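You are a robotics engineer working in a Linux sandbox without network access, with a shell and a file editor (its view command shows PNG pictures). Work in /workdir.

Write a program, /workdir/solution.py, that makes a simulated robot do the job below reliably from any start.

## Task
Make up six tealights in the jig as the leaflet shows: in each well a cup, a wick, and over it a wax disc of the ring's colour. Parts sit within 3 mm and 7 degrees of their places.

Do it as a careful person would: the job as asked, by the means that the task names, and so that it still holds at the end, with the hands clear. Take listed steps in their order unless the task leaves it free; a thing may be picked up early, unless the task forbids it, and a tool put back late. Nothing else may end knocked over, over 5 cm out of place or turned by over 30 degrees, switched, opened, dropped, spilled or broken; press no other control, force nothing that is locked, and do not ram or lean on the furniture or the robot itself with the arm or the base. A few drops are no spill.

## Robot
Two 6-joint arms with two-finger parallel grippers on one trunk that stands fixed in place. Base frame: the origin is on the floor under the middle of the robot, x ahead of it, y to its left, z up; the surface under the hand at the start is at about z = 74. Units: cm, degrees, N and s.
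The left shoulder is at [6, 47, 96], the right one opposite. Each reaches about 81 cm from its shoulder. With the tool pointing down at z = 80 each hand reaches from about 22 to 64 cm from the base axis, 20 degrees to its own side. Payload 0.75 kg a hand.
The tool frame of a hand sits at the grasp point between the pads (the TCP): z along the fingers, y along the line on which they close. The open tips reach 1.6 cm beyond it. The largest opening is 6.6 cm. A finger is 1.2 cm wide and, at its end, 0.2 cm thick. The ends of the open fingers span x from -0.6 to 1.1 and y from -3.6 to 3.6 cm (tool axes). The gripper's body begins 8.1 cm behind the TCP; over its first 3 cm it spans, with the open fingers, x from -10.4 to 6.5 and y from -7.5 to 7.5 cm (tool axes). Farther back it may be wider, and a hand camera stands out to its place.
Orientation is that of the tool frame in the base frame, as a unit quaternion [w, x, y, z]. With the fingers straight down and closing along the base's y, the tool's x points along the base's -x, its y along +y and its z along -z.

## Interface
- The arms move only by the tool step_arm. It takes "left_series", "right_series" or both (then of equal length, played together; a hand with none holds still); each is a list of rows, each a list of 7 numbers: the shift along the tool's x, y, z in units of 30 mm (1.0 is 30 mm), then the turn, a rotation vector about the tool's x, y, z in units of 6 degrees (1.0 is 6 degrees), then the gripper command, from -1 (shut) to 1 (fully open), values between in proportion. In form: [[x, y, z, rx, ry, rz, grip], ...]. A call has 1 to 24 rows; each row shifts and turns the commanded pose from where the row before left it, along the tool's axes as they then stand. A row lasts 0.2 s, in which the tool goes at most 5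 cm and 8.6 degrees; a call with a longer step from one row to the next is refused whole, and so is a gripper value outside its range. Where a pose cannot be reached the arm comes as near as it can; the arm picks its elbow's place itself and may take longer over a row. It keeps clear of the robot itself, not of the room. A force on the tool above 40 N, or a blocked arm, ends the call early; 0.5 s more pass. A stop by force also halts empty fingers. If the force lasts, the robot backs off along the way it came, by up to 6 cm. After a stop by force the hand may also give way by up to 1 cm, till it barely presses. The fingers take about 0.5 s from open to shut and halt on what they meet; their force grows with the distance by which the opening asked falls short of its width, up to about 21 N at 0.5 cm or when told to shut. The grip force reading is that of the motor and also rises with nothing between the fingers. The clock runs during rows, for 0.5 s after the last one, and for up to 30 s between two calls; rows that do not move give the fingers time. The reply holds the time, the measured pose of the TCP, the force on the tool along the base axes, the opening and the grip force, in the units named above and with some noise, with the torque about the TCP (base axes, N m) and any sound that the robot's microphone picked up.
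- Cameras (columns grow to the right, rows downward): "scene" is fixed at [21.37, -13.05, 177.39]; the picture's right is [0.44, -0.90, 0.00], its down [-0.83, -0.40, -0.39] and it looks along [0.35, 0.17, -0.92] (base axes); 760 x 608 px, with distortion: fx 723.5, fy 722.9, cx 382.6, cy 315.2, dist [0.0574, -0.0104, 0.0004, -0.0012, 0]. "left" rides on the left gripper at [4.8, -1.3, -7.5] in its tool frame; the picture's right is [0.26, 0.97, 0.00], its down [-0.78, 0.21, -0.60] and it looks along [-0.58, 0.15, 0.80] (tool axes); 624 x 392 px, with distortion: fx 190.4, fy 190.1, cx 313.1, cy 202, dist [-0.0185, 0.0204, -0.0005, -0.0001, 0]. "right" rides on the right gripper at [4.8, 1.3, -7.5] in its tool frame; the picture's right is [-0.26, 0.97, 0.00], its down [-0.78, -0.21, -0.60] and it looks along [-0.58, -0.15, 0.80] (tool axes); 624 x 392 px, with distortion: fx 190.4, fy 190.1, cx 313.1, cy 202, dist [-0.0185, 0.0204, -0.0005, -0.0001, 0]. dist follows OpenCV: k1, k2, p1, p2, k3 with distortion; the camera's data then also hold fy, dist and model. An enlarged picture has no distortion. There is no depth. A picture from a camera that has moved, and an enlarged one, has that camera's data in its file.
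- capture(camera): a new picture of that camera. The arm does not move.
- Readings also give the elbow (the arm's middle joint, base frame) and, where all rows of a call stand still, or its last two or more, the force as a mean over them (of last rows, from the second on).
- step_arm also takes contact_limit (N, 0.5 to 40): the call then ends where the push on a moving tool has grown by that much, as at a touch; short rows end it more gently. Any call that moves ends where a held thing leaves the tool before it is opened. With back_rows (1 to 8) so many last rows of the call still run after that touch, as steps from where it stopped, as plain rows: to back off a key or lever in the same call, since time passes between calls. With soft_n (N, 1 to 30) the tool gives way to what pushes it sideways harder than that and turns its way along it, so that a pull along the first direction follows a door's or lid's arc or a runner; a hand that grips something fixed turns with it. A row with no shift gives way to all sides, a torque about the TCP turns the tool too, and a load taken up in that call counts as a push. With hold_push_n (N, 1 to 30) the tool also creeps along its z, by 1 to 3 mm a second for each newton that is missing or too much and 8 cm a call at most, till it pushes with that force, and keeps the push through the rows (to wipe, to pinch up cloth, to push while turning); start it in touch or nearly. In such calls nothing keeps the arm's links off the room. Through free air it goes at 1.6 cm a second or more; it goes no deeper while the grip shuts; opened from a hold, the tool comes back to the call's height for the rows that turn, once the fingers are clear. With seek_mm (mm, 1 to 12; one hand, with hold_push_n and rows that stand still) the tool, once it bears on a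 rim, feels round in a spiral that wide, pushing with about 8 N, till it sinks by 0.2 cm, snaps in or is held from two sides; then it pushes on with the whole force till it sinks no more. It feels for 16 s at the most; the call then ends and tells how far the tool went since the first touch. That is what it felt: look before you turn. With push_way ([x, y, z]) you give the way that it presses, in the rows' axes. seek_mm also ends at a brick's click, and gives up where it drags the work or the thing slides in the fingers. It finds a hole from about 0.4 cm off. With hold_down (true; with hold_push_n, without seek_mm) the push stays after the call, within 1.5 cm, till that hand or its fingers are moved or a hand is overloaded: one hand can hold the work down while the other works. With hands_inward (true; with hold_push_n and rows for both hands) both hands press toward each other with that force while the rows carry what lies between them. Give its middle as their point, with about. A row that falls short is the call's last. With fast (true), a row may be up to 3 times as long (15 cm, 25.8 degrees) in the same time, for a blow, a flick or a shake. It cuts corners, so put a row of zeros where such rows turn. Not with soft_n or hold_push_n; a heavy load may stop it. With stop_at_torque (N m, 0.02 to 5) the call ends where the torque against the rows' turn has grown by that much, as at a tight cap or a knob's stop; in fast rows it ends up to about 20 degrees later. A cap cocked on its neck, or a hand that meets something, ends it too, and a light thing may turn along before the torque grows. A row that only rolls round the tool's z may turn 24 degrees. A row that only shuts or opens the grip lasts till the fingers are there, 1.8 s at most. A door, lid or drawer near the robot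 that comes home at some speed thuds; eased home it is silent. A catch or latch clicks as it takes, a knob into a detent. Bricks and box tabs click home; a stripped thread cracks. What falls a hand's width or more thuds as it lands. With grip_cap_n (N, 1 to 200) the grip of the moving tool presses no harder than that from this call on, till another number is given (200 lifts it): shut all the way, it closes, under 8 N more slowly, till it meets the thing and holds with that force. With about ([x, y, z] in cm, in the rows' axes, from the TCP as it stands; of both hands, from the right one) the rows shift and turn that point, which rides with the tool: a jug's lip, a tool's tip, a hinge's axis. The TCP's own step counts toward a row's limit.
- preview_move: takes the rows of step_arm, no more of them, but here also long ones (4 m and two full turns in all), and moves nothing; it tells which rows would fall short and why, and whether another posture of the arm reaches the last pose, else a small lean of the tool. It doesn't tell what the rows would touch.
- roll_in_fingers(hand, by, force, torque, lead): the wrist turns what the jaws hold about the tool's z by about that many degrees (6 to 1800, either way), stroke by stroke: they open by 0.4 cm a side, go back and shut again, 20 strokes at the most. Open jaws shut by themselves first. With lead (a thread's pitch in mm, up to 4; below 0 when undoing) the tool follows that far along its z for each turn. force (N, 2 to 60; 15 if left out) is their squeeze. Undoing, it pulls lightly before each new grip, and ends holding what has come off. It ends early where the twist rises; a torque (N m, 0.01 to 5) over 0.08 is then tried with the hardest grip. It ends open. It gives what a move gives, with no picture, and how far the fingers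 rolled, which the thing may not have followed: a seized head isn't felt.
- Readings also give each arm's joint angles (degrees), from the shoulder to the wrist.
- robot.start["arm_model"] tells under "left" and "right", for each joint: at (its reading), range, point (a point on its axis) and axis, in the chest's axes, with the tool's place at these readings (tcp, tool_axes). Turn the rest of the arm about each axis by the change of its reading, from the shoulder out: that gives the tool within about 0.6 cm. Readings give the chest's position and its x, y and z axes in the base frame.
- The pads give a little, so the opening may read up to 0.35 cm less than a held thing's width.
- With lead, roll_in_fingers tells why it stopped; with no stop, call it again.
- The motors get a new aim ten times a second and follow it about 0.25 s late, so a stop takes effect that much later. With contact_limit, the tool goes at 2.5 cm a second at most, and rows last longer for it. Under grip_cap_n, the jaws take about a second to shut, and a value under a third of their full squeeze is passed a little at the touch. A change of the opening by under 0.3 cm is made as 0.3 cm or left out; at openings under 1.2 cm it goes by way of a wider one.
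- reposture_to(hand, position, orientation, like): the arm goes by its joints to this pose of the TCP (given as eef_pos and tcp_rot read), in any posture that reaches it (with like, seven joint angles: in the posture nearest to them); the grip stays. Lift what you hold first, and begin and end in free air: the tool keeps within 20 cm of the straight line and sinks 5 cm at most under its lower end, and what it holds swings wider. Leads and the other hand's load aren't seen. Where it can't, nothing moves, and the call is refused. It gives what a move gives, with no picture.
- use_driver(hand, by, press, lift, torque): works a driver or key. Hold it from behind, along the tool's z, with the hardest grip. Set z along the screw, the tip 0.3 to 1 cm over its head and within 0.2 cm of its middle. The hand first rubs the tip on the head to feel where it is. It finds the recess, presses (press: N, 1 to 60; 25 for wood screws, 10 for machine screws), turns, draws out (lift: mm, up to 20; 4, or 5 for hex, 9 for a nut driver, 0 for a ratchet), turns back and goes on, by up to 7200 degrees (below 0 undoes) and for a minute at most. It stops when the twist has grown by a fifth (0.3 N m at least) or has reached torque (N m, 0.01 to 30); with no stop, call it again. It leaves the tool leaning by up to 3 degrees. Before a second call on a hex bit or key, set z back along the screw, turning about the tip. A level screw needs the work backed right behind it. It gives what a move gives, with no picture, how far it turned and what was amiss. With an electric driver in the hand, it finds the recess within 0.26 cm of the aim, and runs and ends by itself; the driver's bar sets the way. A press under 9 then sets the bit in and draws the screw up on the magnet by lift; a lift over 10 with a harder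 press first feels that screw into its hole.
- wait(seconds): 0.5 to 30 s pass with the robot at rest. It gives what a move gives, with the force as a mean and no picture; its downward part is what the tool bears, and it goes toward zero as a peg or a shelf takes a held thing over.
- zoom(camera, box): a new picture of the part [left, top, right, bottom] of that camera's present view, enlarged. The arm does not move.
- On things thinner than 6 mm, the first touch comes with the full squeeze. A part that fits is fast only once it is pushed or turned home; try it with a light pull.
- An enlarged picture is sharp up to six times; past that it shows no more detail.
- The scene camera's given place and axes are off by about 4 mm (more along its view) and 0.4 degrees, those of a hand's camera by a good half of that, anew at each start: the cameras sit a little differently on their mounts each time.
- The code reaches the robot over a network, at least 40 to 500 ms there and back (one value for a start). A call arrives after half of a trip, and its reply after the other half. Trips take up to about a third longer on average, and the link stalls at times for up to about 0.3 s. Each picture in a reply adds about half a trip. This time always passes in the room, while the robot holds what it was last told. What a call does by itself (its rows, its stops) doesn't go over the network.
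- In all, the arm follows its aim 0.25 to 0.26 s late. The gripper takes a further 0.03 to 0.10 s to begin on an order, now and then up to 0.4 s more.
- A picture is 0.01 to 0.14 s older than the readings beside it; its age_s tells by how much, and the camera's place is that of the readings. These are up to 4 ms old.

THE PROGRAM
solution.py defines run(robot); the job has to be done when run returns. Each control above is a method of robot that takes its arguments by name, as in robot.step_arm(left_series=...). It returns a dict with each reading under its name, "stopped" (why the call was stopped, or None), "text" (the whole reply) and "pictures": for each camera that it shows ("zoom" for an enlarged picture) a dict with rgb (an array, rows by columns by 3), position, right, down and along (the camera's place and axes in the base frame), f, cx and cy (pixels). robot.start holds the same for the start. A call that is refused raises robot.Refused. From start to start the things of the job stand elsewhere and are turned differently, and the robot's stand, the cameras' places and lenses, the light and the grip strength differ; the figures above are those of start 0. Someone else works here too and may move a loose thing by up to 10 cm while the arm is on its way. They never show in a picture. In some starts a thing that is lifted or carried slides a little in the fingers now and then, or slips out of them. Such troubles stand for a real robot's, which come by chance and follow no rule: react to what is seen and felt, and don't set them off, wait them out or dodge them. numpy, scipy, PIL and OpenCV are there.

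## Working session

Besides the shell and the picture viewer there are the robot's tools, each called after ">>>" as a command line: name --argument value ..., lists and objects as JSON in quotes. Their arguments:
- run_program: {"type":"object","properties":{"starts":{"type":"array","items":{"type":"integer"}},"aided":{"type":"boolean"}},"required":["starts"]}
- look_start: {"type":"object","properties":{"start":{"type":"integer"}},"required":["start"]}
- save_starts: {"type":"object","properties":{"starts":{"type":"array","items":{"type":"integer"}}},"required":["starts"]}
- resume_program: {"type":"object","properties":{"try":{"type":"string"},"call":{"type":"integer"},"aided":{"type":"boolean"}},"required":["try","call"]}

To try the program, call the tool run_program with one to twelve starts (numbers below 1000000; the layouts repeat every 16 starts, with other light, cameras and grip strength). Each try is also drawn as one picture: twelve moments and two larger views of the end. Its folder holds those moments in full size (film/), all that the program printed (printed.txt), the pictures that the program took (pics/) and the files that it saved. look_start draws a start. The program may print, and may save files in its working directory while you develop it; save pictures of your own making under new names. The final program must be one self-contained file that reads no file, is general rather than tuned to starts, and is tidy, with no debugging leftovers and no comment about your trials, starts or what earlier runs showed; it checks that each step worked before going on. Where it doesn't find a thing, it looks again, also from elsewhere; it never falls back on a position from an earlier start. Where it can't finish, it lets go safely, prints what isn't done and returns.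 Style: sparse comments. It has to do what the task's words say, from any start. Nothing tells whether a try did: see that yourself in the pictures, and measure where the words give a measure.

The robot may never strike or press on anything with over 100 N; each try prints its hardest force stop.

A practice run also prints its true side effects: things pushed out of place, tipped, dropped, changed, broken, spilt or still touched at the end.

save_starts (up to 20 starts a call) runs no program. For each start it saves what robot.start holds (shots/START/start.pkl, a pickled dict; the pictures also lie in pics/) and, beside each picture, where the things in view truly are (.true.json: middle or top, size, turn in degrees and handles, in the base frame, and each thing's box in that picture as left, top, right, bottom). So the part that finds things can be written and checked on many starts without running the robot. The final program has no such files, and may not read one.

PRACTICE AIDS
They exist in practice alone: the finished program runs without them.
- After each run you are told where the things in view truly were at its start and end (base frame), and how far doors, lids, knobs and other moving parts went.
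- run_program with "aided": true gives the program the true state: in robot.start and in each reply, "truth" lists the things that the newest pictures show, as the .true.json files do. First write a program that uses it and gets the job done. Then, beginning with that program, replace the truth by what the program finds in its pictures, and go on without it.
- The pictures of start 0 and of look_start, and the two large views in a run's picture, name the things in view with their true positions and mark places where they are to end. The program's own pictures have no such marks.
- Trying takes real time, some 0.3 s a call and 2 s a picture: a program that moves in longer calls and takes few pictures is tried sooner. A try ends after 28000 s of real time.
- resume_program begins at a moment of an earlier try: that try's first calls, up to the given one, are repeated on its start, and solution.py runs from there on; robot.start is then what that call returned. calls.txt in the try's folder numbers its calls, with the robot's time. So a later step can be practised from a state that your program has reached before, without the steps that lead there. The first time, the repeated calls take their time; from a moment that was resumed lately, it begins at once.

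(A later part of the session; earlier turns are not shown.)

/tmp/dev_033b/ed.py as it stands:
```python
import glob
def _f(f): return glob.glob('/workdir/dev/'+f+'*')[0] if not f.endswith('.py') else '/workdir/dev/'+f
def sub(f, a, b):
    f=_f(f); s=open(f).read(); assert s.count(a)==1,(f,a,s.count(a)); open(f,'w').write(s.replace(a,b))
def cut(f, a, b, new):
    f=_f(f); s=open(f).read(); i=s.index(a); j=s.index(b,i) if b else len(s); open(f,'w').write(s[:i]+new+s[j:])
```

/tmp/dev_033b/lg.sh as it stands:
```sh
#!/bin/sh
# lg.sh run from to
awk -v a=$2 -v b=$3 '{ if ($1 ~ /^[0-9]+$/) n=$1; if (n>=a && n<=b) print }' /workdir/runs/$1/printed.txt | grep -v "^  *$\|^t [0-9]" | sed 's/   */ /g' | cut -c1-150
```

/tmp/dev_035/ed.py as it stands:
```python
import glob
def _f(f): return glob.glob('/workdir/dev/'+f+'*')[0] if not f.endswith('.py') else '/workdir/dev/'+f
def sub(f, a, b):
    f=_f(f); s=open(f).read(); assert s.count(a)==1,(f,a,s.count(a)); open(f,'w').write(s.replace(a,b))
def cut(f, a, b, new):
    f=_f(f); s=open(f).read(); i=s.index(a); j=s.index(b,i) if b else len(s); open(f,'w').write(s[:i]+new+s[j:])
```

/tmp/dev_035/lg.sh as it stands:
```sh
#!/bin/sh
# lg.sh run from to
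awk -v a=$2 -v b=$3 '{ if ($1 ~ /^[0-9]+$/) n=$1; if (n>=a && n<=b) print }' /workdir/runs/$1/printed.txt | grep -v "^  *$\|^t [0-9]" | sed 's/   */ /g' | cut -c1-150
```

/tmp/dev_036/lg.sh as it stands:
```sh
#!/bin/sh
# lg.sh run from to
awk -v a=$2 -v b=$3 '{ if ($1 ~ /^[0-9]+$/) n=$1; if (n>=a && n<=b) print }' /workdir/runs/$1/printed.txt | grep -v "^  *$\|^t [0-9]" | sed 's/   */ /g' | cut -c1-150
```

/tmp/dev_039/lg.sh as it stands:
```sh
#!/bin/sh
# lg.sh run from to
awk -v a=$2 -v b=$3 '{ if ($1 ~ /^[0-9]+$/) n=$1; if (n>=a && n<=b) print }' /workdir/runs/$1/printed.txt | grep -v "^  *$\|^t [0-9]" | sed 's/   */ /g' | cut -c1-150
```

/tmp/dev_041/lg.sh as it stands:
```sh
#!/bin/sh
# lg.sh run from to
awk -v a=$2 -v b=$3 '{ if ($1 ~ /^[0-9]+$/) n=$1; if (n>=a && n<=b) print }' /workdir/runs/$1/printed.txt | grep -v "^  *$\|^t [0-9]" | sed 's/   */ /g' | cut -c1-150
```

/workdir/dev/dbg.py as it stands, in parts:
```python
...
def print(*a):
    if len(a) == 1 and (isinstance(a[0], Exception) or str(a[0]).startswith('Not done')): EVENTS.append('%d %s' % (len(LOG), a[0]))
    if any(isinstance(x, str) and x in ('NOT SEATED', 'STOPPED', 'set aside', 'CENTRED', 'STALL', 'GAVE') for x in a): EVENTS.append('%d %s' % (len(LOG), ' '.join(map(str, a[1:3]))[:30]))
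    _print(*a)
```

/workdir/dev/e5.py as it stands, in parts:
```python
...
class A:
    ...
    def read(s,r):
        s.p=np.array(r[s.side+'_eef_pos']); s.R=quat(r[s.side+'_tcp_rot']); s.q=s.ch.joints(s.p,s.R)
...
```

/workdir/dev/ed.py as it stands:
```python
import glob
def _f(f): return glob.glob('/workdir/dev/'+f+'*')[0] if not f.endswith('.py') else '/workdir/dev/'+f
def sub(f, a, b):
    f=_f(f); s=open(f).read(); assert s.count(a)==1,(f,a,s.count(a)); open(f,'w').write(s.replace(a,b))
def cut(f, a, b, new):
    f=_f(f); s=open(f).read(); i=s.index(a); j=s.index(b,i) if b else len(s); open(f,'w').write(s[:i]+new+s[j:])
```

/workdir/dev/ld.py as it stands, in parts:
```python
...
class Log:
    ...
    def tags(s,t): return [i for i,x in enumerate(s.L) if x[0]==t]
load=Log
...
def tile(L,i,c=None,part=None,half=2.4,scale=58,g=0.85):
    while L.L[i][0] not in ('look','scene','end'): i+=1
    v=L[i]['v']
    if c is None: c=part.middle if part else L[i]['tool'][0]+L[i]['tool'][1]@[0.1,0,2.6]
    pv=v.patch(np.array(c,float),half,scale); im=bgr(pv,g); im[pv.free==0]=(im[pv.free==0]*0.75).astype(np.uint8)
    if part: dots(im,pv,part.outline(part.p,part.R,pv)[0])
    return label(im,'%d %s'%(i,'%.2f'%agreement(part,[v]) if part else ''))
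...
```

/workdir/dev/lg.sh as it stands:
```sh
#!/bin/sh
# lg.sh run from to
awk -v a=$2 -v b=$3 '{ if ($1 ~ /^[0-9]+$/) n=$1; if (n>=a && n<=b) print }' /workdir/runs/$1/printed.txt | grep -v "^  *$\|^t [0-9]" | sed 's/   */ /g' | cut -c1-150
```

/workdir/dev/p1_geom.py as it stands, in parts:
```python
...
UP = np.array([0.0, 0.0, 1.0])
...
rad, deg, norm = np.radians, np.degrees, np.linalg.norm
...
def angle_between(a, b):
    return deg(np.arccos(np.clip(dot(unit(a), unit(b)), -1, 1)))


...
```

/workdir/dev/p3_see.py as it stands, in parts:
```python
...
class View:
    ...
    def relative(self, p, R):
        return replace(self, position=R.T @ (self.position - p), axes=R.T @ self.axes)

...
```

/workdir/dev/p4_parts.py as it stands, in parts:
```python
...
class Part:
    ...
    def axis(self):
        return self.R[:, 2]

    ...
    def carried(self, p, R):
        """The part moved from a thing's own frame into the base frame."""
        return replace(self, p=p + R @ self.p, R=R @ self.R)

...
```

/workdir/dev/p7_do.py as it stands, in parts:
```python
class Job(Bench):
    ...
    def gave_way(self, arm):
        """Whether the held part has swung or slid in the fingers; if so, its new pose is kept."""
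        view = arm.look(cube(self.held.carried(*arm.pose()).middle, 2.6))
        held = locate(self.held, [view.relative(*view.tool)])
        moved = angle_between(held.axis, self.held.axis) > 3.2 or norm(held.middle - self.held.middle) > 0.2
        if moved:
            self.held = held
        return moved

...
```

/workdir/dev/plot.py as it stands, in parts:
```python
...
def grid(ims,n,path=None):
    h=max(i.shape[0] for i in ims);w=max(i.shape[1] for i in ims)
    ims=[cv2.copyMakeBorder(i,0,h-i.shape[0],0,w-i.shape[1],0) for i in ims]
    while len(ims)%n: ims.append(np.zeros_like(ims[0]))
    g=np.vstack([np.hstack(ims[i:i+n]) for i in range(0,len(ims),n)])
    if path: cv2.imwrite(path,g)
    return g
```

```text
                                                                                                                                                                                                                                                                                                                                                                                                                                                                                                                                                                                                                                                                                                                                                                                                                                                                                                                                                                                                                                                                                                                                                                                                                                                                                                                                                                                                                                                                                                                                                                                                                                                                                                                               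                                                                                                                                                                                                                                             
white [0.02 0.07 0.01] t 1480 placed 18 events: 215 SA; 227 SA; 237 the right hand is held up; 240 SA; 335 NS 4

start 101: the program ran to its end; ended at 1663 s after 970 calls; force stops 0; side effects: none; picture: runs/065_start101/film.png
truly, at the start (base frame, cm): tealight jig middle [46.5, 0.7, 75.1], turned 5.0 degrees; tealight cup middle [61.7, 40.5, 75.2], turned 11.0 degrees; wick middle [67.5, 41.2, 74.4], turned 9.0 degrees; cream wax disc middle [67.9, -16.7, 75.2], turned 48.0 degrees; tealight cup middle [62.2, 32.1, 75.6], turned 170.0 degrees; wick middle [47.9, 23.6, 76.6], turned -34.0 degrees; red wax disc middle [41.5, -10.6, 75.2], turned -84.0 degrees; tealight cup middle [68.3, 30.2, 75.6], turned 168.0 degrees; wick middle [46.3, 34.3, 76.6], turned 87.0 degrees; green wax disc middle [57.9, -32.3, 75.5], turned 33.0 degrees; tealight cup middle [48.1, 17.0, 75.6], turned 76.0 degrees; wick middle [68.7, -23.9, 75.7], turned -12.0 degrees; red wax disc middle [52.0, -21.1, 75.5], turned 38.0 degrees; tealight cup middle [61.6, 16.3, 75.5], turned 4.0 degrees; wick middle [46.9, -26.1, 76.6], turned 13.0 degrees; green wax disc middle [60.5, -13.0, 75.5], turned -5.0 degrees
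truly, at the end (base frame, cm): tealight jig middle [46.6, 0.3, 75.1], turned 11.0 degrees; tealight cup middle [52.4, 4.8, 76.3], turned -53.0 degrees; wick middle [52.3, 4.9, 77.4], turned 118.0 degrees; cream wax disc middle [52.3, 4.8, 76.3], turned 144.0 degrees; tealight cup middle [40.7, -4.1, 76.3], turned 97.0 degrees; wick middle [45.9, 3.5, 77.4], turned -41.0 degrees; red wax disc middle [47.1, -2.9, 76.3], turned -101.0 degrees; tealight cup middle [53.7, -1.6, 76.3], turned 87.0 degrees; wick middle [39.5, 2.3, 77.4], turned 81.0 degrees; green wax disc middle [45.9, 3.5, 76.3], turned 85.0 degrees; tealight cup middle [45.9, 3.5, 76.3], turned 57.0 degrees; wick middle [53.6, -1.6, 77.4], turned 46.0 degrees; red wax disc middle [39.4, 2.3, 76.3], turned 39.0 degrees; tealight cup middle [47.2, -2.9, 76.3], turned 14.0 degrees; wick middle [47.1, -2.8, 77.4], turned 55.0 degrees; green wax disc middle [53.6, -1.6, 76.3], turned 27.0 degrees
4]
 384  1583 stroke [26.98  7.52 76.22] [ 0.29 -0.96] 4.50 False from [32.94  0.48 76.22] -1.34
 385  1598 stroke [27.98  3.43 76.23] [ 0.49 -0.87] 2.25 False from [33.33 -2.54 76.23] 11.27
 386  1616 stroke [ 25.22 -11.09  76.21] [0.95 0.3 ] 6.00 False from [33.73 -4.1  76.21] 17.34
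 387  1635 stroke [26.8  -5.57 76.21] [0.92 0.38] 6.00 False from [36.74 -2.93 76.21] 22.59
 388  1653 stroke [31.59 -3.72 76.17] [0.79 0.61] 6.00 False from [41.65 -1.58 76.17] 19.67
                                                                                                                                                                                                                                                                                                                                                                                                                                                                                                                                                                                                                                                                                                                                                                                                                                                                                                                                                                                                                                                                                                                                                                                                                                                                                                                                                                                                                                                                                                                                                                                                                                                                                                                                                                                                                                                                                                                                                                            
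white [0.   0.03 0.01] t 1662 placed 18 events: 163 SA; 214 SA; 297 GAVE d; 298 the wick has missed the hole in the disc; 301 SA

start 102: the program ran to its end; ended at 1601 s after 953 calls; force stops 0; side effects: none; picture: runs/065_start102/film.png
truly, at the start (base frame, cm): tealight jig middle [58.6, -3.3, 75.1], turned 164.0 degrees; tealight cup middle [68.8, 32.5, 75.3], turned 72.0 degrees; wick middle [53.5, 33.7, 76.6], turned 178.0 degrees; cream wax disc middle [68.6, -28.3, 75.4], turned 147.0 degrees; tealight cup middle [48.0, 26.6, 75.6], turned -62.0 degrees; wick middle [47.3, 34.0, 76.6], turned -34.0 degrees; red wax disc middle [48.7, -19.9, 75.5], turned -95.0 degrees; tealight cup middle [47.3, 17.0, 75.6], turned 90.0 degrees; wick middle [56.4, 19.5, 76.6], turned -167.0 degrees; green wax disc middle [68.9, -34.2, 75.1], turned -172.0 degrees; tealight cup middle [57.5, 36.0, 75.3], turned 97.0 degrees; wick middle [67.0, -23.7, 76.6], turned 172.0 degrees; red wax disc middle [60.7, -25.4, 75.5], turned -176.0 degrees; tealight cup middle [40.7, 12.3, 75.3], turned 138.0 degrees; wick middle [60.9, -31.5, 76.6], turned -160.0 degrees; green wax disc middle [61.0, -16.5, 75.3], turned 110.0 degrees
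truly, at the end (base frame, cm): tealight jig middle [57.3, -3.6, 75.1], turned 161.0 degrees; tealight cup middle [62.3, -8.9, 76.3], turned 71.0 degrees; wick middle [50.0, -4.5, 77.4], turned 166.0 degrees; cream wax disc middle [64.5, -2.7, 76.3], turned 153.0 degrees; tealight cup middle [52.1, 1.7, 76.3], turned -90.0 degrees; wick middle [52.0, 1.6, 77.4], turned -72.0 degrees; red wax disc middle [62.3, -8.9, 76.3], turned -65.0 degrees; tealight cup middle [58.3, -0.5, 76.3], turned 83.0 degrees; wick middle [58.2, -0.5, 77.4], turned 172.0 degrees; green wax disc middle [52.1, 1.6, 76.3], turned -50.0 degrees; tealight cup middle [56.2, -6.7, 76.3], turned 25.0 degrees; wick middle [64.4, -2.7, 77.4], turned -139.0 degrees; red wax disc middle [58.3, -0.5, 76.3], turned -125.0 degrees; tealight cup middle [50.0, -4.6, 76.3], turned 138.0 degrees; wick middle [62.2, -8.9, 77.4], turned -121.0 degrees; green wax disc middle [56.1, -6.6, 76.3], turned 116.0 degrees
lse from [36.94 -2.71 76.18] -32.92
 379  1541 stroke [30.87 -3.52 76.19] [ 0.99 -0.13] 6.00 False from [41.86 -4.12 76.19] -25.22
 380  1558 stroke [36.23 -5.08 76.19] [ 0.89 -0.45] 5.25 False from [47.83 -4.77 76.19] -26.90
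 381  1576 stroke [40.71 -8.06 76.17] [ 0.96 -0.29] 5.25 False from [52.08 -5.77 76.17] -17.05
 382  1591 stroke [ 49.69 -12.29  76.16] [0.12 0.99] 4.50 False from [56.6  -6.17 76.16] -6.90
                                                                                                                                                                                                                                                                                                                                                                                                                                                                                                                                                                                                                                                                                                                                                                                                                                                                                                                                                                                                                                                                                                                                                                                                                                                                                                                                                                                                                                                                                                                                                                                                                                                                                                                                                                                                                                                                                                                                                                            
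white [ 0.02 -0.02  0.01] t 1600 placed 18 events: 71 no cup there; 357 GAVE d; 358 STALL 3; 360 STALL 3; 362 STALL 3; 364 STALL 3; 366 STALL 3; 368 STALL 3; 370 STALL 3; 372 STALL 3

start 103: the program ran to its end; ended at 1814 s after 975 calls; force stops 0; side effects: none; picture: runs/065_start103/film.png
truly, at the start (base frame, cm): tealight jig middle [53.5, -2.0, 75.1], turned -90.0 degrees; tealight cup middle [46.4, 35.1, 75.6], turned 153.0 degrees; wick middle [51.7, 12.0, 75.7], turned -125.0 degrees; cream wax disc middle [54.6, -17.2, 75.5], turned -47.0 degrees; tealight cup middle [47.1, 26.6, 75.6], turned 143.0 degrees; wick middle [57.5, 11.9, 75.7], turned 123.0 degrees; red wax disc middle [47.4, -16.7, 75.5], turned -167.0 degrees; tealight cup middle [60.7, 33.4, 75.6], turned 66.0 degrees; wick middle [47.3, 11.6, 74.4], turned -176.0 degrees; green wax disc middle [68.4, -22.8, 75.5], turned 80.0 degrees; tealight cup middle [53.5, 32.1, 75.6], turned 89.0 degrees; wick middle [63.6, -16.8, 76.6], turned 14.0 degrees; red wax disc middle [58.8, -35.6, 75.5], turned 99.0 degrees; tealight cup middle [67.0, 20.4, 75.4], turned -91.0 degrees; wick middle [59.3, -15.5, 76.6], turned -35.0 degrees; green wax disc middle [49.8, -28.6, 75.5], turned 1.0 degrees
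truly, at the end (base frame, cm): tealight jig middle [52.8, -2.6, 75.1], turned -87.0 degrees; tealight cup middle [49.1, 3.8, 76.3], turned 110.0 degrees; wick middle [55.6, 4.1, 77.4], turned -124.0 degrees; cream wax disc middle [49.1, 3.7, 76.3], turned -25.0 degrees; tealight cup middle [55.7, 4.1, 76.3], turned 128.0 degrees; wick middle [49.4, -2.7, 77.4], turned 114.0 degrees; red wax disc middle [49.4, -2.8, 76.3], turned -134.0 degrees; tealight cup middle [56.0, -2.5, 76.3], turned 32.0 degrees; wick middle [49.0, 3.7, 77.4], turned 96.0 degrees; green wax disc middle [49.7, -9.3, 76.3], turned 67.0 degrees; tealight cup middle [49.4, -2.8, 76.3], turned 41.0 degrees; wick middle [55.9, -2.5, 77.4], turned 43.0 degrees; red wax disc middle [55.7, 4.1, 76.3], turned 155.0 degrees; tealight cup middle [49.8, -9.3, 76.3], turned 160.0 degrees; wick middle [56.3, -9.0, 77.4], turned -12.0 degrees; green wax disc middle [56.0, -2.5, 76.3], turned 38.0 degrees
ATED 4 <disc [30.25 -5.5  75.71] t0@76 s0.81> off [-0.01  0.07 -0.03]
 398  1747 stroke [27.78  3.47 76.18] [ 0.9  -0.43] 6.00 False from [34.37  0.57 76.18] -97.28
 399  1765 stroke [32.38 -0.47 76.2 ] [ 0.99 -0.17] 6.00 False from [39.18 -1.62 76.2 ] -99.60
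 400  1784 stroke [37.34 -5.37 76.19] [1.   0.06] 5.25 False from [45.04 -3.14 76.19] -104.49
 401  1802 stroke [41.5  -7.93 76.16] [ 0.99 -0.17] 4.50 False from [49.32 -3.04 76.16] -99.53
                                                                                                                                                                                                                                                                                                                                                                                                                                                                                                                                                                                                                                                                                                                                                                                                                                                                                                                                                                                                                                                                                                                                                                                                                                                                                                                                                                                                                                                                                                                                                                                                                                                                                                                                                                                                                                                                                                                                                                            
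white [ 0.03  0.01 -0.02] t 1811 placed 18 events: 124 no cup there; 183 SA; 262 GAVE d; 263 the wick has missed the hole in the disc; 266 SA; 378 SA

start 104: the program ran to its end; ended at 1224 s after 811 calls; force stops 0; side effects: none; picture: runs/065_start104/film.png
truly, at the start (base frame, cm): tealight jig middle [48.5, 4.8, 75.1], turned 139.0 degrees; tealight cup middle [47.3, 36.0, 75.6], turned 90.0 degrees; wick middle [64.6, 33.1, 76.6], turned 89.0 degrees; cream wax disc middle [62.5, -19.4, 75.5], turned -161.0 degrees; tealight cup middle [47.3, 29.0, 75.6], turned 90.0 degrees; wick middle [53.2, 21.5, 76.6], turned -68.0 degrees; red wax disc middle [61.2, -30.9, 75.5], turned 145.0 degrees; tealight cup middle [47.3, 22.0, 75.6], turned 90.0 degrees; wick middle [53.1, 36.5, 76.6], turned -110.0 degrees; green wax disc middle [48.3, -23.8, 75.5], turned -166.0 degrees; tealight cup middle [66.7, 21.3, 75.6], turned -143.0 degrees; wick middle [68.4, -29.6, 75.7], turned 123.0 degrees; red wax disc middle [55.3, -26.9, 75.5], turned -154.0 degrees; tealight cup middle [58.4, 41.6, 75.2], turned -70.0 degrees; wick middle [65.5, -24.5, 76.6], turned -55.0 degrees; green wax disc middle [53.0, -11.2, 75.2], turned -31.0 degrees
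truly, at the end (base frame, cm): tealight jig middle [48.6, 4.5, 75.1], turned 132.0 degrees; tealight cup middle [46.6, 11.5, 76.3], turned 23.0 degrees; wick middle [50.9, 6.6, 77.4], turned 32.0 degrees; cream wax disc middle [55.3, 1.7, 76.3], turned 162.0 degrees; tealight cup middle [41.7, 7.1, 76.3], turned 39.0 degrees; wick middle [41.7, 7.0, 77.4], turned -82.0 degrees; red wax disc middle [50.9, 6.6, 76.3], turned 178.0 degrees; tealight cup middle [51.0, 6.6, 76.3], turned 64.0 degrees; wick middle [46.5, 11.5, 77.4], turned -161.0 degrees; green wax disc middle [46.0, 2.2, 76.3], turned -152.0 degrees; tealight cup middle [50.5, -2.7, 76.3], turned 166.0 degrees; wick middle [55.3, 1.7, 77.4], turned 155.0 degrees; red wax disc middle [50.4, -2.6, 76.3], turned -121.0 degrees; tealight cup middle [46.0, 2.2, 76.3], turned -161.0 degrees; wick middle [46.0, 2.2, 77.4], turned -17.0 degrees; green wax disc middle [46.6, 11.5, 76.3], turned -19.0 degrees
. ] depth 0.35 [-3.1, -3.7, 3.0]
 335  1134 firm d [ 0.04  0.   -0.02] 1.6 deg s0.75 w 3.39
 338  1142 SEATED 5 <disc [40.98 -1.5  75.7 ] t0@-51 s0.72> off [-0.08  0.04 -0.05]
 339  1166 stroke [27.81 -3.44 76.2 ] [0.86 0.51] 6.00 False from [33.92  0.36 76.2 ] -41.66
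 340  1182 stroke [32.71 -0.56 76.18] [0.87 0.49] 5.25 False from [38.87  3.15 76.18] -42.50
 341  1198 stroke [32.23  9.78 76.25] [ 0.87 -0.49] 6.00 False from [43.19  5.98 76.25] -47.58
 342  1214 stroke [39.42 -0.25 76.24] [0.59 0.81] 3.75 False from [46.77  2.96 76.24] -35.83
                                                                                                                                                                                                                                                                                                                                                                                                                                                                                                                                                                                                                                                                                                                                                                                                                                                                                                                                                                                                                                                                                                                                                                                                                                                                                                                                                                                                                                                                                                                                                                                                                                                                                                                                                                                                                                                                                                                                                                            
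white [0.01 0.01 0.03] t 1223 placed 18 events:
```

```bash
cd /workdir; cp -r dev bak/dev_065; python3 /tmp/ends.py 065; sh dev/lg.sh 065_start94 355 385; echo; for r in runs/065_*; do grep -B4 -H "GAVE" $r/printed.txt | grep -v "events\|^--\|stroke\|   *$" | sed 's/runs.065_//; s/printed.txt//; s/   */ /g' | grep "DIP\|STALL\|GAVE" | cut -c1-120; done
```

```text
 355 1550 SEATED 1 <disc [28.39 3.88 75.62] t0@43 s0.80> off [-0.14 0.07 -0.12]
 358 1559 ident <cdisc [ 67.04 -17.7 74.9 ] t0@-133 s0.88> hover -0.00
 359 1559 grasp right tilt 30 beta 30 [0.74 0. 2.18] q [ 26. 14. -32. -1. 44. 1.] room [0.38]
 359 1567 settle [0.3 0.2 0.1] (0.1, 0.06, 6) [-10.4, -5.0, 2.6]
 361 1576 held [ 0.64 -0.02 2.17] beta 30 d [-0.14 -0.02 -0.01] 0.0 deg s0.63 w 3.30
 366 1589 held [ 0.63 -0.03 2.2 ] beta 30 d [-0.01 -0.01 0.03] 0.2 deg s0.71 w 3.30
 368 1589 jig d [-0.01 -0. 0.02] -0.02 deg q0.74
 368 1589 SEATED 5 <wick [41.7 3.41 75.66] t0@59 s0.53> off [ 0.08 -0.08 0.01]
 369 1592 settle [ 0.6 0. -0.6] (0.15, 0.2, 4) [0.7, 1.0, 2.8]
 369 1598 settle [-0.2 -0.3 -0.5] (0.05, 0.1, 16) [-2.5, -3.2, -1.6]
 369 1599 DIP 1 [-0.8 0.8 0. ] depth 0.43 [-3.6, -4.2, 3.7]
 370 1599 firm d [-0. -0. 0.01] 0.1 deg s0.57 w 3.30
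 371 1604 settle [ 0.1 0.4 -0.2] (0.05, 0.12, 16) [-3.8, -3.8, -0.6]
 371 1608 DIP 3 [-1. -1. 0.] depth 0.27 [-6.1, -9.6, 2.3]
 372 1608 firm d [ 0.05 -0. -0.02] 1.1 deg s0.68 w 3.30
 375 1617 NOT SEATED 5 <disc [41.57 3.35 76.32] t14@22 s0.63> off [ 0.09 -0.09 0.54]
 376 1624 settle [ 0. -0.1 -1.1] (0.08, 0.2, 6) [4.1, 2.8, 3.2]
 376 1630 CENTRED pressed [-8.8, -10.0, 14.1]
 378 1638 NOT SEATED 5 <disc [41.52 3.32 76.32] t14@19 s0.65> off [ 0.03 -0.13 0.55]
 379 1653 settle [-0.8 -0.9 -1.6] (0.08, 0.2, 6) [2.2, 3.3, -1.5]
 379 1659 CENTRED pressed [-12.8, -14.6, 15.4]
 381 1667 NOT SEATED 5 <disc [41.56 3.43 76.32] t14@13 s0.65> off [ 0.09 -0.04 0.55]
 382 1675 settle [ 0.5 0.1 -0.3] (0.08, 0.2, 6) [4.4, 6.4, -0.7]
 382 1681 CENTRED pressed [-1.6, -3.2, 14.4]
 384 1689 SEATED 5 <disc [41.7 3.47 75.68] t0@68 s0.66> off [ 0.08 -0.03 -0.07]
 385 1708 stroke [27.05 7.47 76.2 ] [ 0.28 -0.96] 1.50 False from [34.99 0.32 76.2 ] -1.79

start101/- 296 1260 DIP 2 [ 0.6 -0.1 0. ] depth 0.55 [-6.2, -9.3, 2.3]
start101/: 297 1260 GAVE d [-0.01 -0.01 0.01] 3.3 deg s0.68 w 3.36
start102/- 354 1402 DIP 1 [-0.2 0.4 0. ] depth 0.53 [-3.7, -9.9, 3.5]
start102/- 356 1408 DIP 1 [-0.1 0.7 0. ] depth 0.33 [-3.5, -10.3, 5.3]
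start102/: 357 1408 GAVE d [-0.28 -0.01 -0.14] 0.8 deg s0.61 w 3.28
start103/- 261 1228 DIP 1 [-0.5 0. 0. ] depth 0.46 [-2.7, -3.7, 1.2]
start103/: 262 1228 GAVE d [ 0.01 -0. -0.01] 3.3 deg s0.72 w 3.32
start92/- 465 1800 DIP 2 [-0.4 -0.3 0. ] depth 0.42 [-3.8, -8.7, 2.2]
start92/- 467 1811 DIP 1 [ 0.6 -0.3 0. ] depth 0.43 [-3.8, -8.4, 2.0]
start92/: 468 1811 GAVE d [ 0.01 -0.02 0.02] 3.5 deg s0.73 w 3.31
start95/- 342 1307 DIP 1 [-0.3 -0.8 0. ] depth 0.53 [-8.4, -13.3, 1.0]
start95/- 344 1319 DIP 1 [ 0.2 -0. 0. ] depth 0.43 [-5.5, -10.2, 2.1]
start95/: 345 1319 GAVE d [-0.02 -0. 0. ] 4.5 deg s0.71 w 3.38
start97/- 353 1404 DIP 1 [-0.3 -0.1 0. ] depth 0.48 [-3.9, -5.0, 2.8]
start97/: 354 1404 GAVE d [-0. 0. -0.01] 3.8 deg s0.76 w 3.27
start97/- 458 1735 DIP 1 [-0.1 -0.2 0. ] depth 0.50 [-3.5, -7.8, 2.0]
start97/- 460 1742 DIP 1 [0.3 0.4 0. ] depth 0.45 [-4.8, -6.8, 4.0]
start97/: 461 1742 GAVE d [-0.01 -0. -0. ] 4.0 deg s0.61 w 3.37
start98/- 290 1126 DIP 2 [0.2 0.1 0. ] depth 0.45 [-2.8, -3.1, 2.2]
start98/: 291 1126 GAVE d [-0.01 0.01 -0.02] 3.8 deg s0.64 w 3.38
start98/- 311 1202 DIP 1 [0.2 0.4 0. ] depth 0.50 [-7.2, -10.3, 1.3]
start98/: 312 1202 GAVE d [-0.01 -0. 0. ] 3.6 deg s0.68 w 3.38
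start98/- 381 1446 DIP 1 [-0.2 -0.4 0. ] depth 0.54 [-2.3, -3.6, 2.3]
start98/: 382 1446 GAVE d [ 0. -0. -0.02] 3.3 deg s0.69 w 3.38
start99/- 294 1277 DIP 1 [-0.2 0.4 0. ] depth 0.44 [-3.0, -4.9, 3.0]
start99/: 295 1277 GAVE d [-0. 0. 0.02] 3.2 deg s0.78 w 3.30
```

View /tmp/a.png

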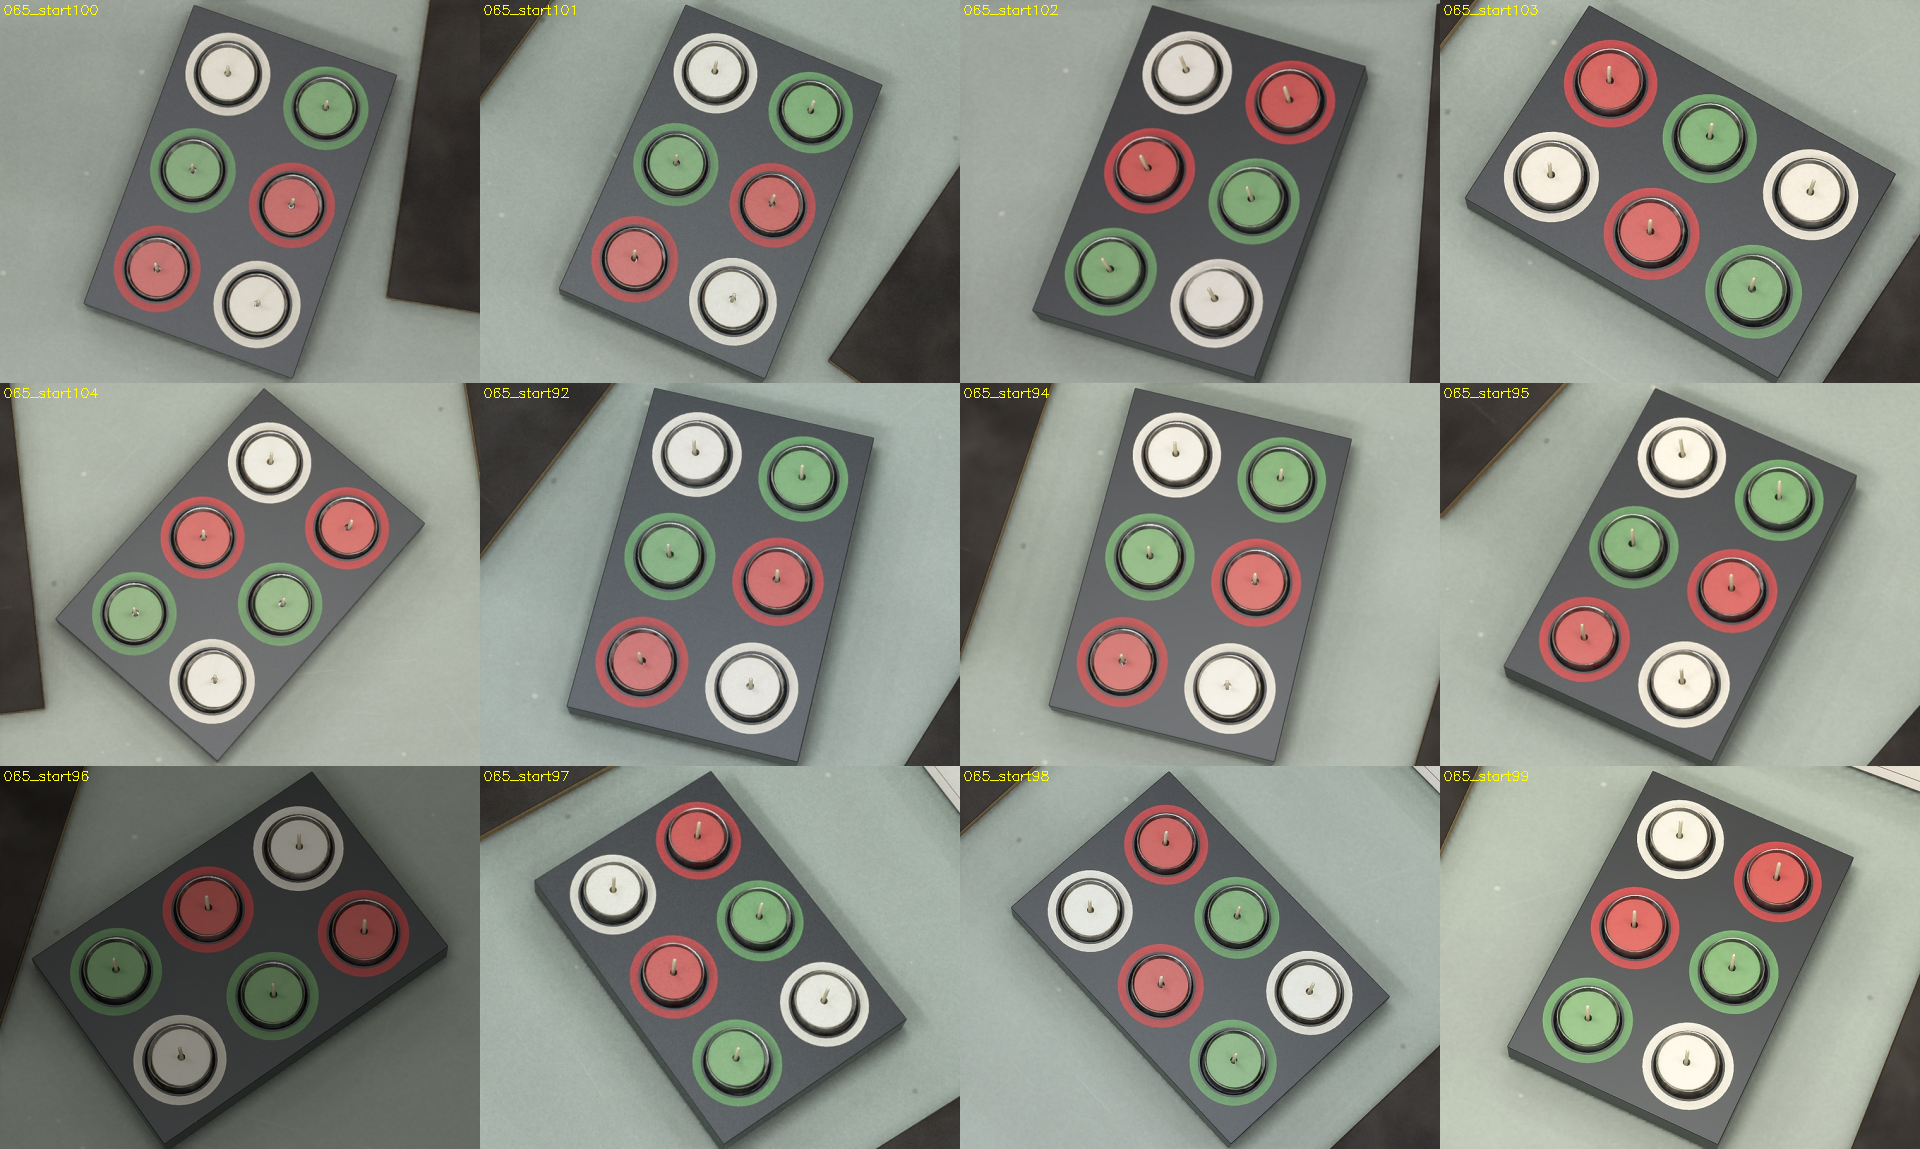

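```bash
cd /workdir && cat > /tmp/w4.py <<'E'
exec(open('/workdir/dev/ld.py').read())
def sw(a,b): return deg(np.arctan2(np.cross(b.axis,a.axis)[1],a.axis@b.axis))
ims=[]; rows=[]
for r in sorted(glob.glob('/workdir/runs/065_*')):
    L=load(os.path.basename(r)+'/../'+os.path.basename(r)) if 0 else Log.__new__(Log); L.L=pickle.load(open(r+'/log.pkl','rb'))
    H=L.tags('held')
    for i in L.tags('gave'):
        T=L.L[i-1][1]['tool']; d=L[i]; a=d['part'].relative(*T); b=d['prior'].relative(*T)
        h=max(k for k in H if k<i); first=not any(h<k<i for k in L.tags('gave'))
        rows.append((first,sw(a,b),angle_between(b.axis,-UP)))
        if abs(sw(a,b))>3.6 or norm(a.middle-b.middle)>.2:
            v=L[i-1]['v']; T0=L.L[h-1][1]['tool']
            print(r[-8:],i,first,sw(a,b))
            ims+= [tile(L,h-1,c=b.carried(*T0).middle,part=b.carried(*T0),half=2.2,scale=70), tile(L,i-1,c=b.carried(*T).middle,part=b.carried(*T),half=2.2,scale=70), tile(L,i-1,c=b.carried(*T).middle,part=a.carried(*T),half=2.2,scale=70)]
grid(ims,6,'/tmp/a.png')
R=np.array(rows)
for f in (1,0):
    for lo,hi in ((0,12),(12,25),(25,90)):
        x=R[(R[:,0]==f)&(R[:,2]>=lo)&(R[:,2]<hi),1]; print(f,lo,len(x),x.mean().round(2),x.std().round(2),np.sort(x).round(1))
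E
python3 /tmp/w4.py
```

```text
start102 357 False -0.7988181697243719
_start95 345 False -4.476593284721201
_start97 354 True -3.8273309394771924
_start97 461 False -3.936789984107825
_start98 291 True -3.7995491097330385
_start98 312 True -3.6044396385352875
1 0 55 -1.0 1.38 [-3.8 -3.8 -3.6 -3.3 -3.3 -3.3 -3.2 -3.2 -3.2 -3.1 -3.  -3.  -2.8 -1.7 -1.7 -1.5 -1.5 -1.3 -1.2 -1.2 -0.8 -0.6 -0.6 -0.5 -0.4 -0.4 -0.3 -0.3 -0.2 -0.2 -0.2 -0.2 -0.1 -0.1 -0.1 -0.1 -0.1 -0.1 -0.  -0.   0.   0.   0.
  0.   0.   0.   0.1  0.1  0.1  0.4  0.4  0.5  0.5  0.5  0.5]
1 12 14 0.04 0.25 [-0.1 -0.1 -0.1 -0.1 -0.1 -0.1 -0.  -0.   0.   0.   0.   0.   0.1  0.9]
1 25 11 0.03 0.18 [-0.4 -0.1 -0.  -0.  -0.   0.1  0.1  0.1  0.2  0.2  0.2]
0 0 50 -1.08 1.38 [-3.9 -3.5 -2.9 -2.9 -2.9 -2.8 -2.6 -2.6 -2.6 -2.2 -2.1 -2.  -1.9 -1.9 -1.9 -1.8 -1.8 -1.7 -1.7 -1.7 -1.6 -1.6 -1.5 -1.5 -1.4 -1.4 -1.4 -1.3 -1.2 -1.1 -0.9 -0.3 -0.2 -0.1 -0.1 -0.1 -0.  -0.   0.   0.1  0.1  0.5  0.6
  0.6  0.7  0.7  0.8  0.8  1.9  2.3]
0 12 14 -1.0 1.21 [-4.5 -2.6 -1.8 -1.5 -1.1 -0.7 -0.5 -0.3 -0.2 -0.2 -0.2 -0.1 -0.1 -0.1]
0 25 20 -0.59 0.8 [-1.6 -1.6 -1.6 -1.5 -1.5 -1.2 -1.1 -1.  -0.9 -0.8 -0.7 -0.2 -0.  -0.   0.   0.1  0.2  0.2  0.4  1.2]
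```

View /tmp/a.png

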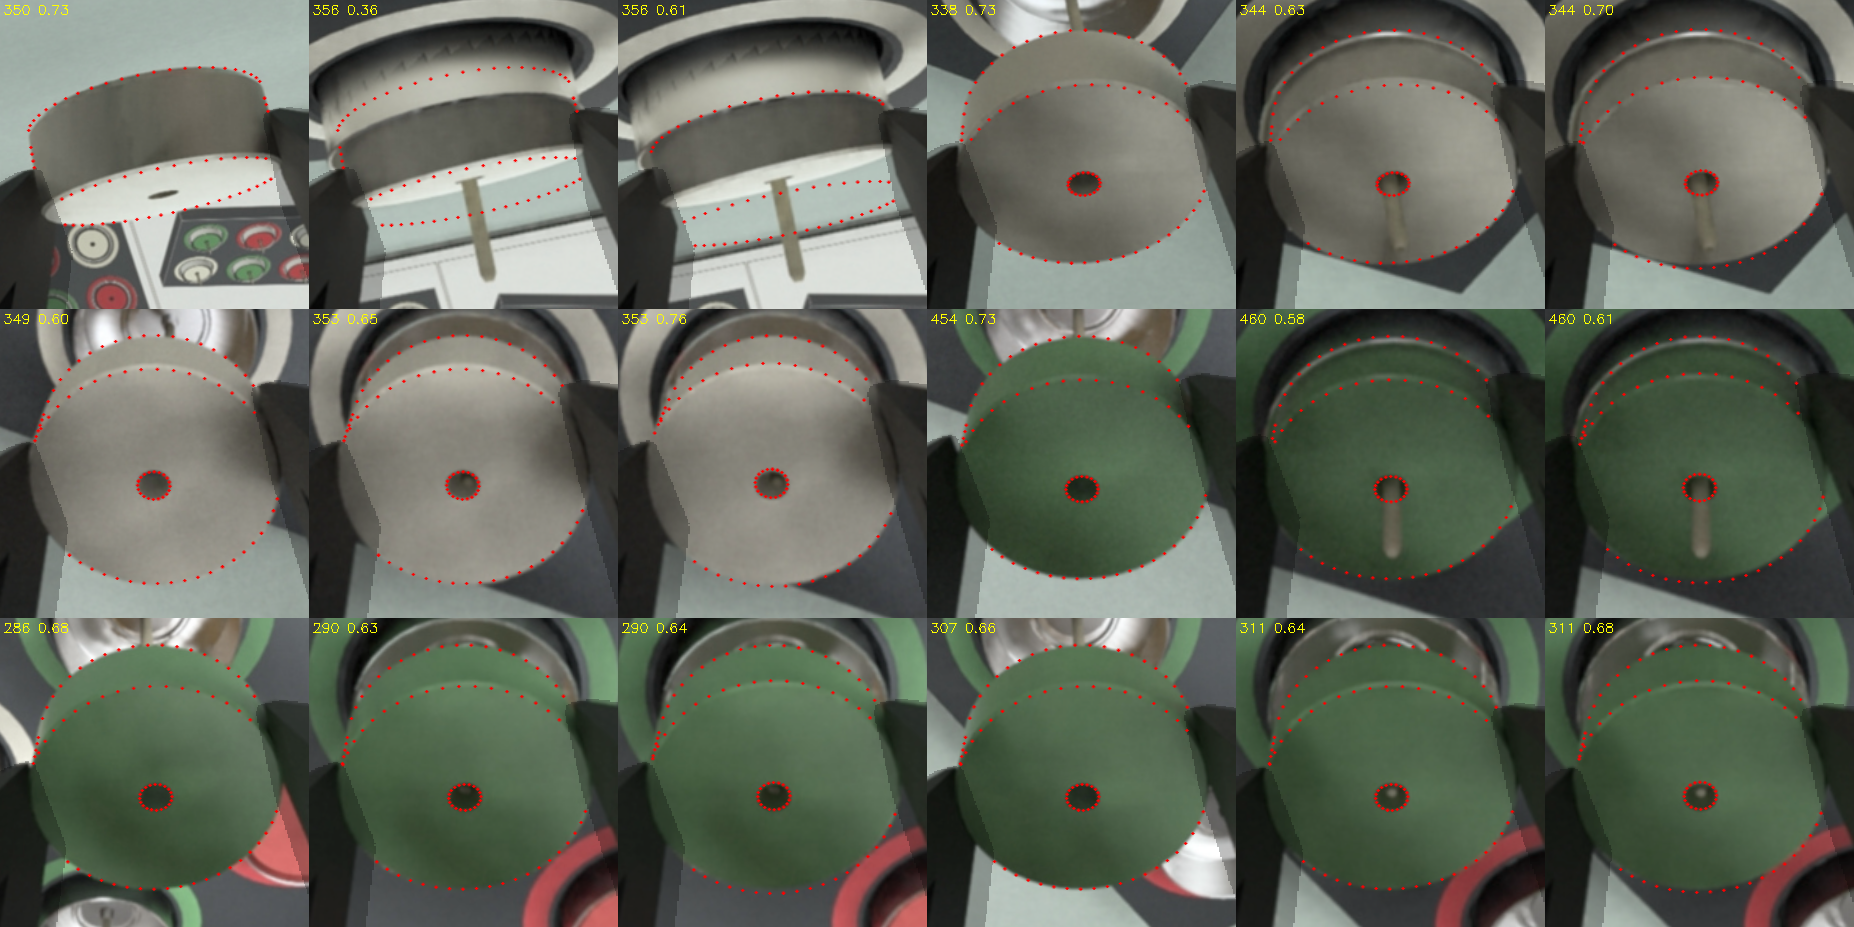

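```bash
cd /workdir && cat > /tmp/x.py <<'E'
exec(open('/workdir/dev/ed.py').read())
sub('p7_do',"self.held.axis) > 3.2 or","self.held.axis) > 5 or")
E
python3 /tmp/x.py; echo 92; sh dev/lg.sh 065_start92 0 20 | grep survey;  sh dev/lg.sh 065_start92 118 290 | grep -v "settle\|jig d"; echo; sh dev/lg.sh 065_start92 492 512 | grep -v "jig d"; echo 100; sh dev/lg.sh 065_start100 228 245;  sh dev/lg.sh 065_start100 328 340; sh dev/lg.sh 065_start100 376 380
```

```text
92
 121 555 SEATED 5 <cup [38.16 5.05 75.57] t1@138 s0.71> off [-0.09 0.07 0.03]
no cup there
 144 569 survey [32.66 0.13 76.2 ] 14.47 [3, 6, 6] [3, 6, 6]
 147 607 ident <cup [54.18 27.69 74.9 ] t0@-172 s0.71> hover 0.00
 148 607 grasp left tilt 0 beta 0 [ 0.08 -1.8 2.3 ] q [-20. 33. -63. -0. 59. 0.] room [0.58]
 150 621 held [ 0.25 -1.83 2.33] beta 1 d [ 0.18 -0.03 -0. ] 1.0 deg s0.75 w 0.11
 153 629 held [ 0.29 -1.82 2.36] beta 0 d [0.04 0.01 0.03] 0.8 deg s0.64 w 0.11
 157 647 SEATED 0 <cup [27.09 -4.72 75.63] t1@70 s0.68> off [ 0.01 -0.02 0.06]
 160 655 ident <cup [52.18 22.94 74.92] t0@-172 s0.67> hover 0.02
 161 655 grasp left tilt 8 beta 8 [ 0.29 -1.8 2.37] q [-26. 37. -72. 1. 47. -8.] room [0.58]
 163 672 held [ 0.39 -1.83 2.37] beta 6 d [ 0.22 -0.03 0. ] 0.5 deg s0.69 w 0.11
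 166 679 held [ 0.4 -1.82 2.38] beta 6 d [0.01 0. 0. ] 0.7 deg s0.61 w 0.11
 170 695 SEATED 2 <cup [33.53 -3.04 75.54] t1@113 s0.73> off [ 0.06 0.03 -0.01]
 173 709 ident <cup [ 51.4 -16.76 74.46] t0@-34 s0.50> hover -0.44
 174 709 grasp right tilt 7 beta 7 [ 0.29 -1.8 2.67] q [ 37. 33. -65. -1. 49. -5.] room [-0.49]
the right hand is held up
 194 730 survey [32.66 0.13 76.2 ] 14.47 [0, 6, 6] [1, 6, 6]
a cup is not in sight
 270 996 survey [32.66 0.13 76.2 ] 14.47 [0, 6, 6] [1, 6, 6]
 273 1046 ident <cup [68.66 32.08 74.45] t19@-9 s0.61> hover -0.13
 274 1046 grasp left tilt 19 beta 38 [1.11 1.8 2.2 ] q [-13. 17. -34. -6. 54. 9.] room [0.86]
 276 1067 held [0.89 1.79 2.13] beta 34 d [-0.07 -0.01 0.03] 3.1 deg s0.65 w 0.23
 279 1075 held [0.92 1.76 2.18] beta 33 d [ 0.03 -0.03 0.05] 0.6 deg s0.67 w 0.23
 283 1092 SEATED 4 <cup [39.85 -1.33 75.63] t2@-172 s0.68> off [-0.04 0.05 0.07]
 286 1104 ident <wick [ 47.42 -22.68 74.8 ] t0@-173 s0.78> hover -0.10
 287 1104 grasp right tilt 0 beta 0 [0.1 0. 3.6] q [ 32. 41. -77. -2. 52. -7.] room [1.88]
 289 1125 held [-0.05 0.01 3.57] beta 1 d [-0.04 0.01 -0.01] 0.2 deg s0.63 w 0.11

 493 1887 SEATED 4 <disc [39.74 -1.49 75.69] t0@78 s0.74> off [-0.1 -0.13 -0.08]
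 496 1894 ident <cdisc [ 67.84 -13.94 74.86] t0@-105 s0.82> hover -0.04
 497 1894 grasp right tilt 30 beta 30 [0.74 0. 2.18] q [ 29. 11. -25. 0. 44. -2.] room [0.38]
the right hand is held up
100
 229 938 ident <wick [ 32.44 -15.88 74.04] t0@-156 s0.50> hover 0.04
 230 938 grasp right tilt 8 beta 7 [0.4 0. 3.43] q [ 48. 52. -102. 1. 33. 9.] room [1.65]
 230 949 settle [-0.1 -0.3 0.3] (0.1, 0.06, 6) [-2.8, -3.3, -1.1]
 232 956 held [ 0.47 -0.01 3.53] beta 6 d [ 0.15 -0.01 0.06] 0.2 deg s0.46 w 0.10
 235 962 held [ 0.43 -0.01 3.52] beta 6 d [-0.04 -0.01 -0. ] 0.1 deg s0.54 w 0.10
 237 962 jig d [-0.01 0.02 0.04] -0.01 deg q0.83
 237 965 settle [-0.5 -0.4 -1.1] (0.3, 0.5, 3) [2.9, 2.6, 2.9]
the right hand is held up
 237 989 settle [1.3 1.1 0.7] (0.3, 0.08, 4) [-6.0, -7.2, 2.2]
 239 996 ident <wick [ 32.48 -15.48 74.06] t0@-171 s0.66> hover 0.06
 240 996 set aside
 242 1003 survey [34.62 0.39 76.2 ] 5.12 [0, 1, 6] [0, 1, 6]
 245 1009 ident <wick [ 32.47 -15.49 74.03] t0@172 s0.50> hover 0.03
 328 1265 jig d [ 0.03 0.05 -0.01] -0.00 deg q0.84
 328 1265 SEATED 4 <wick [41.47 -2.18 75.71] t0@-165 s0.61> off [-0. 0.03 0. ]
 329 1271 settle [ 0.7 -0.7 0.6] (0.15, 0.2, 4) [-0.1, 0.7, 0.1]
 329 1275 settle [-0.2 0. -0.5] (0.05, 0.1, 16) [-4.7, -2.8, -2.4]
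 329 1276 DIP 1 [0.3 0.3 0. ] depth 0.43 [-2.8, -3.4, 1.8]
 330 1276 firm d [ 0. 0. -0.] 0.2 deg s0.67 w 3.37
 331 1282 settle [ 0.4 -0.3 -0.7] (0.05, 0.12, 16) [3.7, 3.3, 3.6]
 331 1284 DIP 1 [-0.1 -0.4 0. ] depth 0.50 [-5.6, -7.0, 2.9]
 332 1284 firm d [0. 0. 0.] 2.8 deg s0.63 w 3.37
 335 1291 NOT SEATED 4 <disc [41.36 -2.24 75.56] t0@-30 s0.67> off [-0.11 -0.03 -0.25]
 336 1291 ident <gdisc [41.5 -2.28 75.76] t10@-156 s0.73> hover -0.09
 339 1298 ident <gdisc [ 52.05 -14.53 74.92] t0@-114 s0.90> hover 0.02
 340 1298 grasp right tilt 8 beta 7 [0.2 0. 2.18] q [ 33. 28. -55. 4. 56. -7.] room [0.38]
 340 1307 settle [-0.5 -0.3 -0.6] (0.1, 0.06, 6) [-1.8, -0.9, -2.5]
 376 1403 SEATED 1 <disc [27.73 3.11 75.69] t0@86 s0.78> off [-0.09 0.02 -0.07]
 379 1408 SEATED 4 <disc [41.32 -2.34 75.74] t0@143 s0.71> off [-0.18 -0.06 -0.01]
 380 1421 stroke [27.13 -7.23 76.2 ] [0.22 0.97] 3.00 False from [34.65 0.36 76.2 ] 5.11
```

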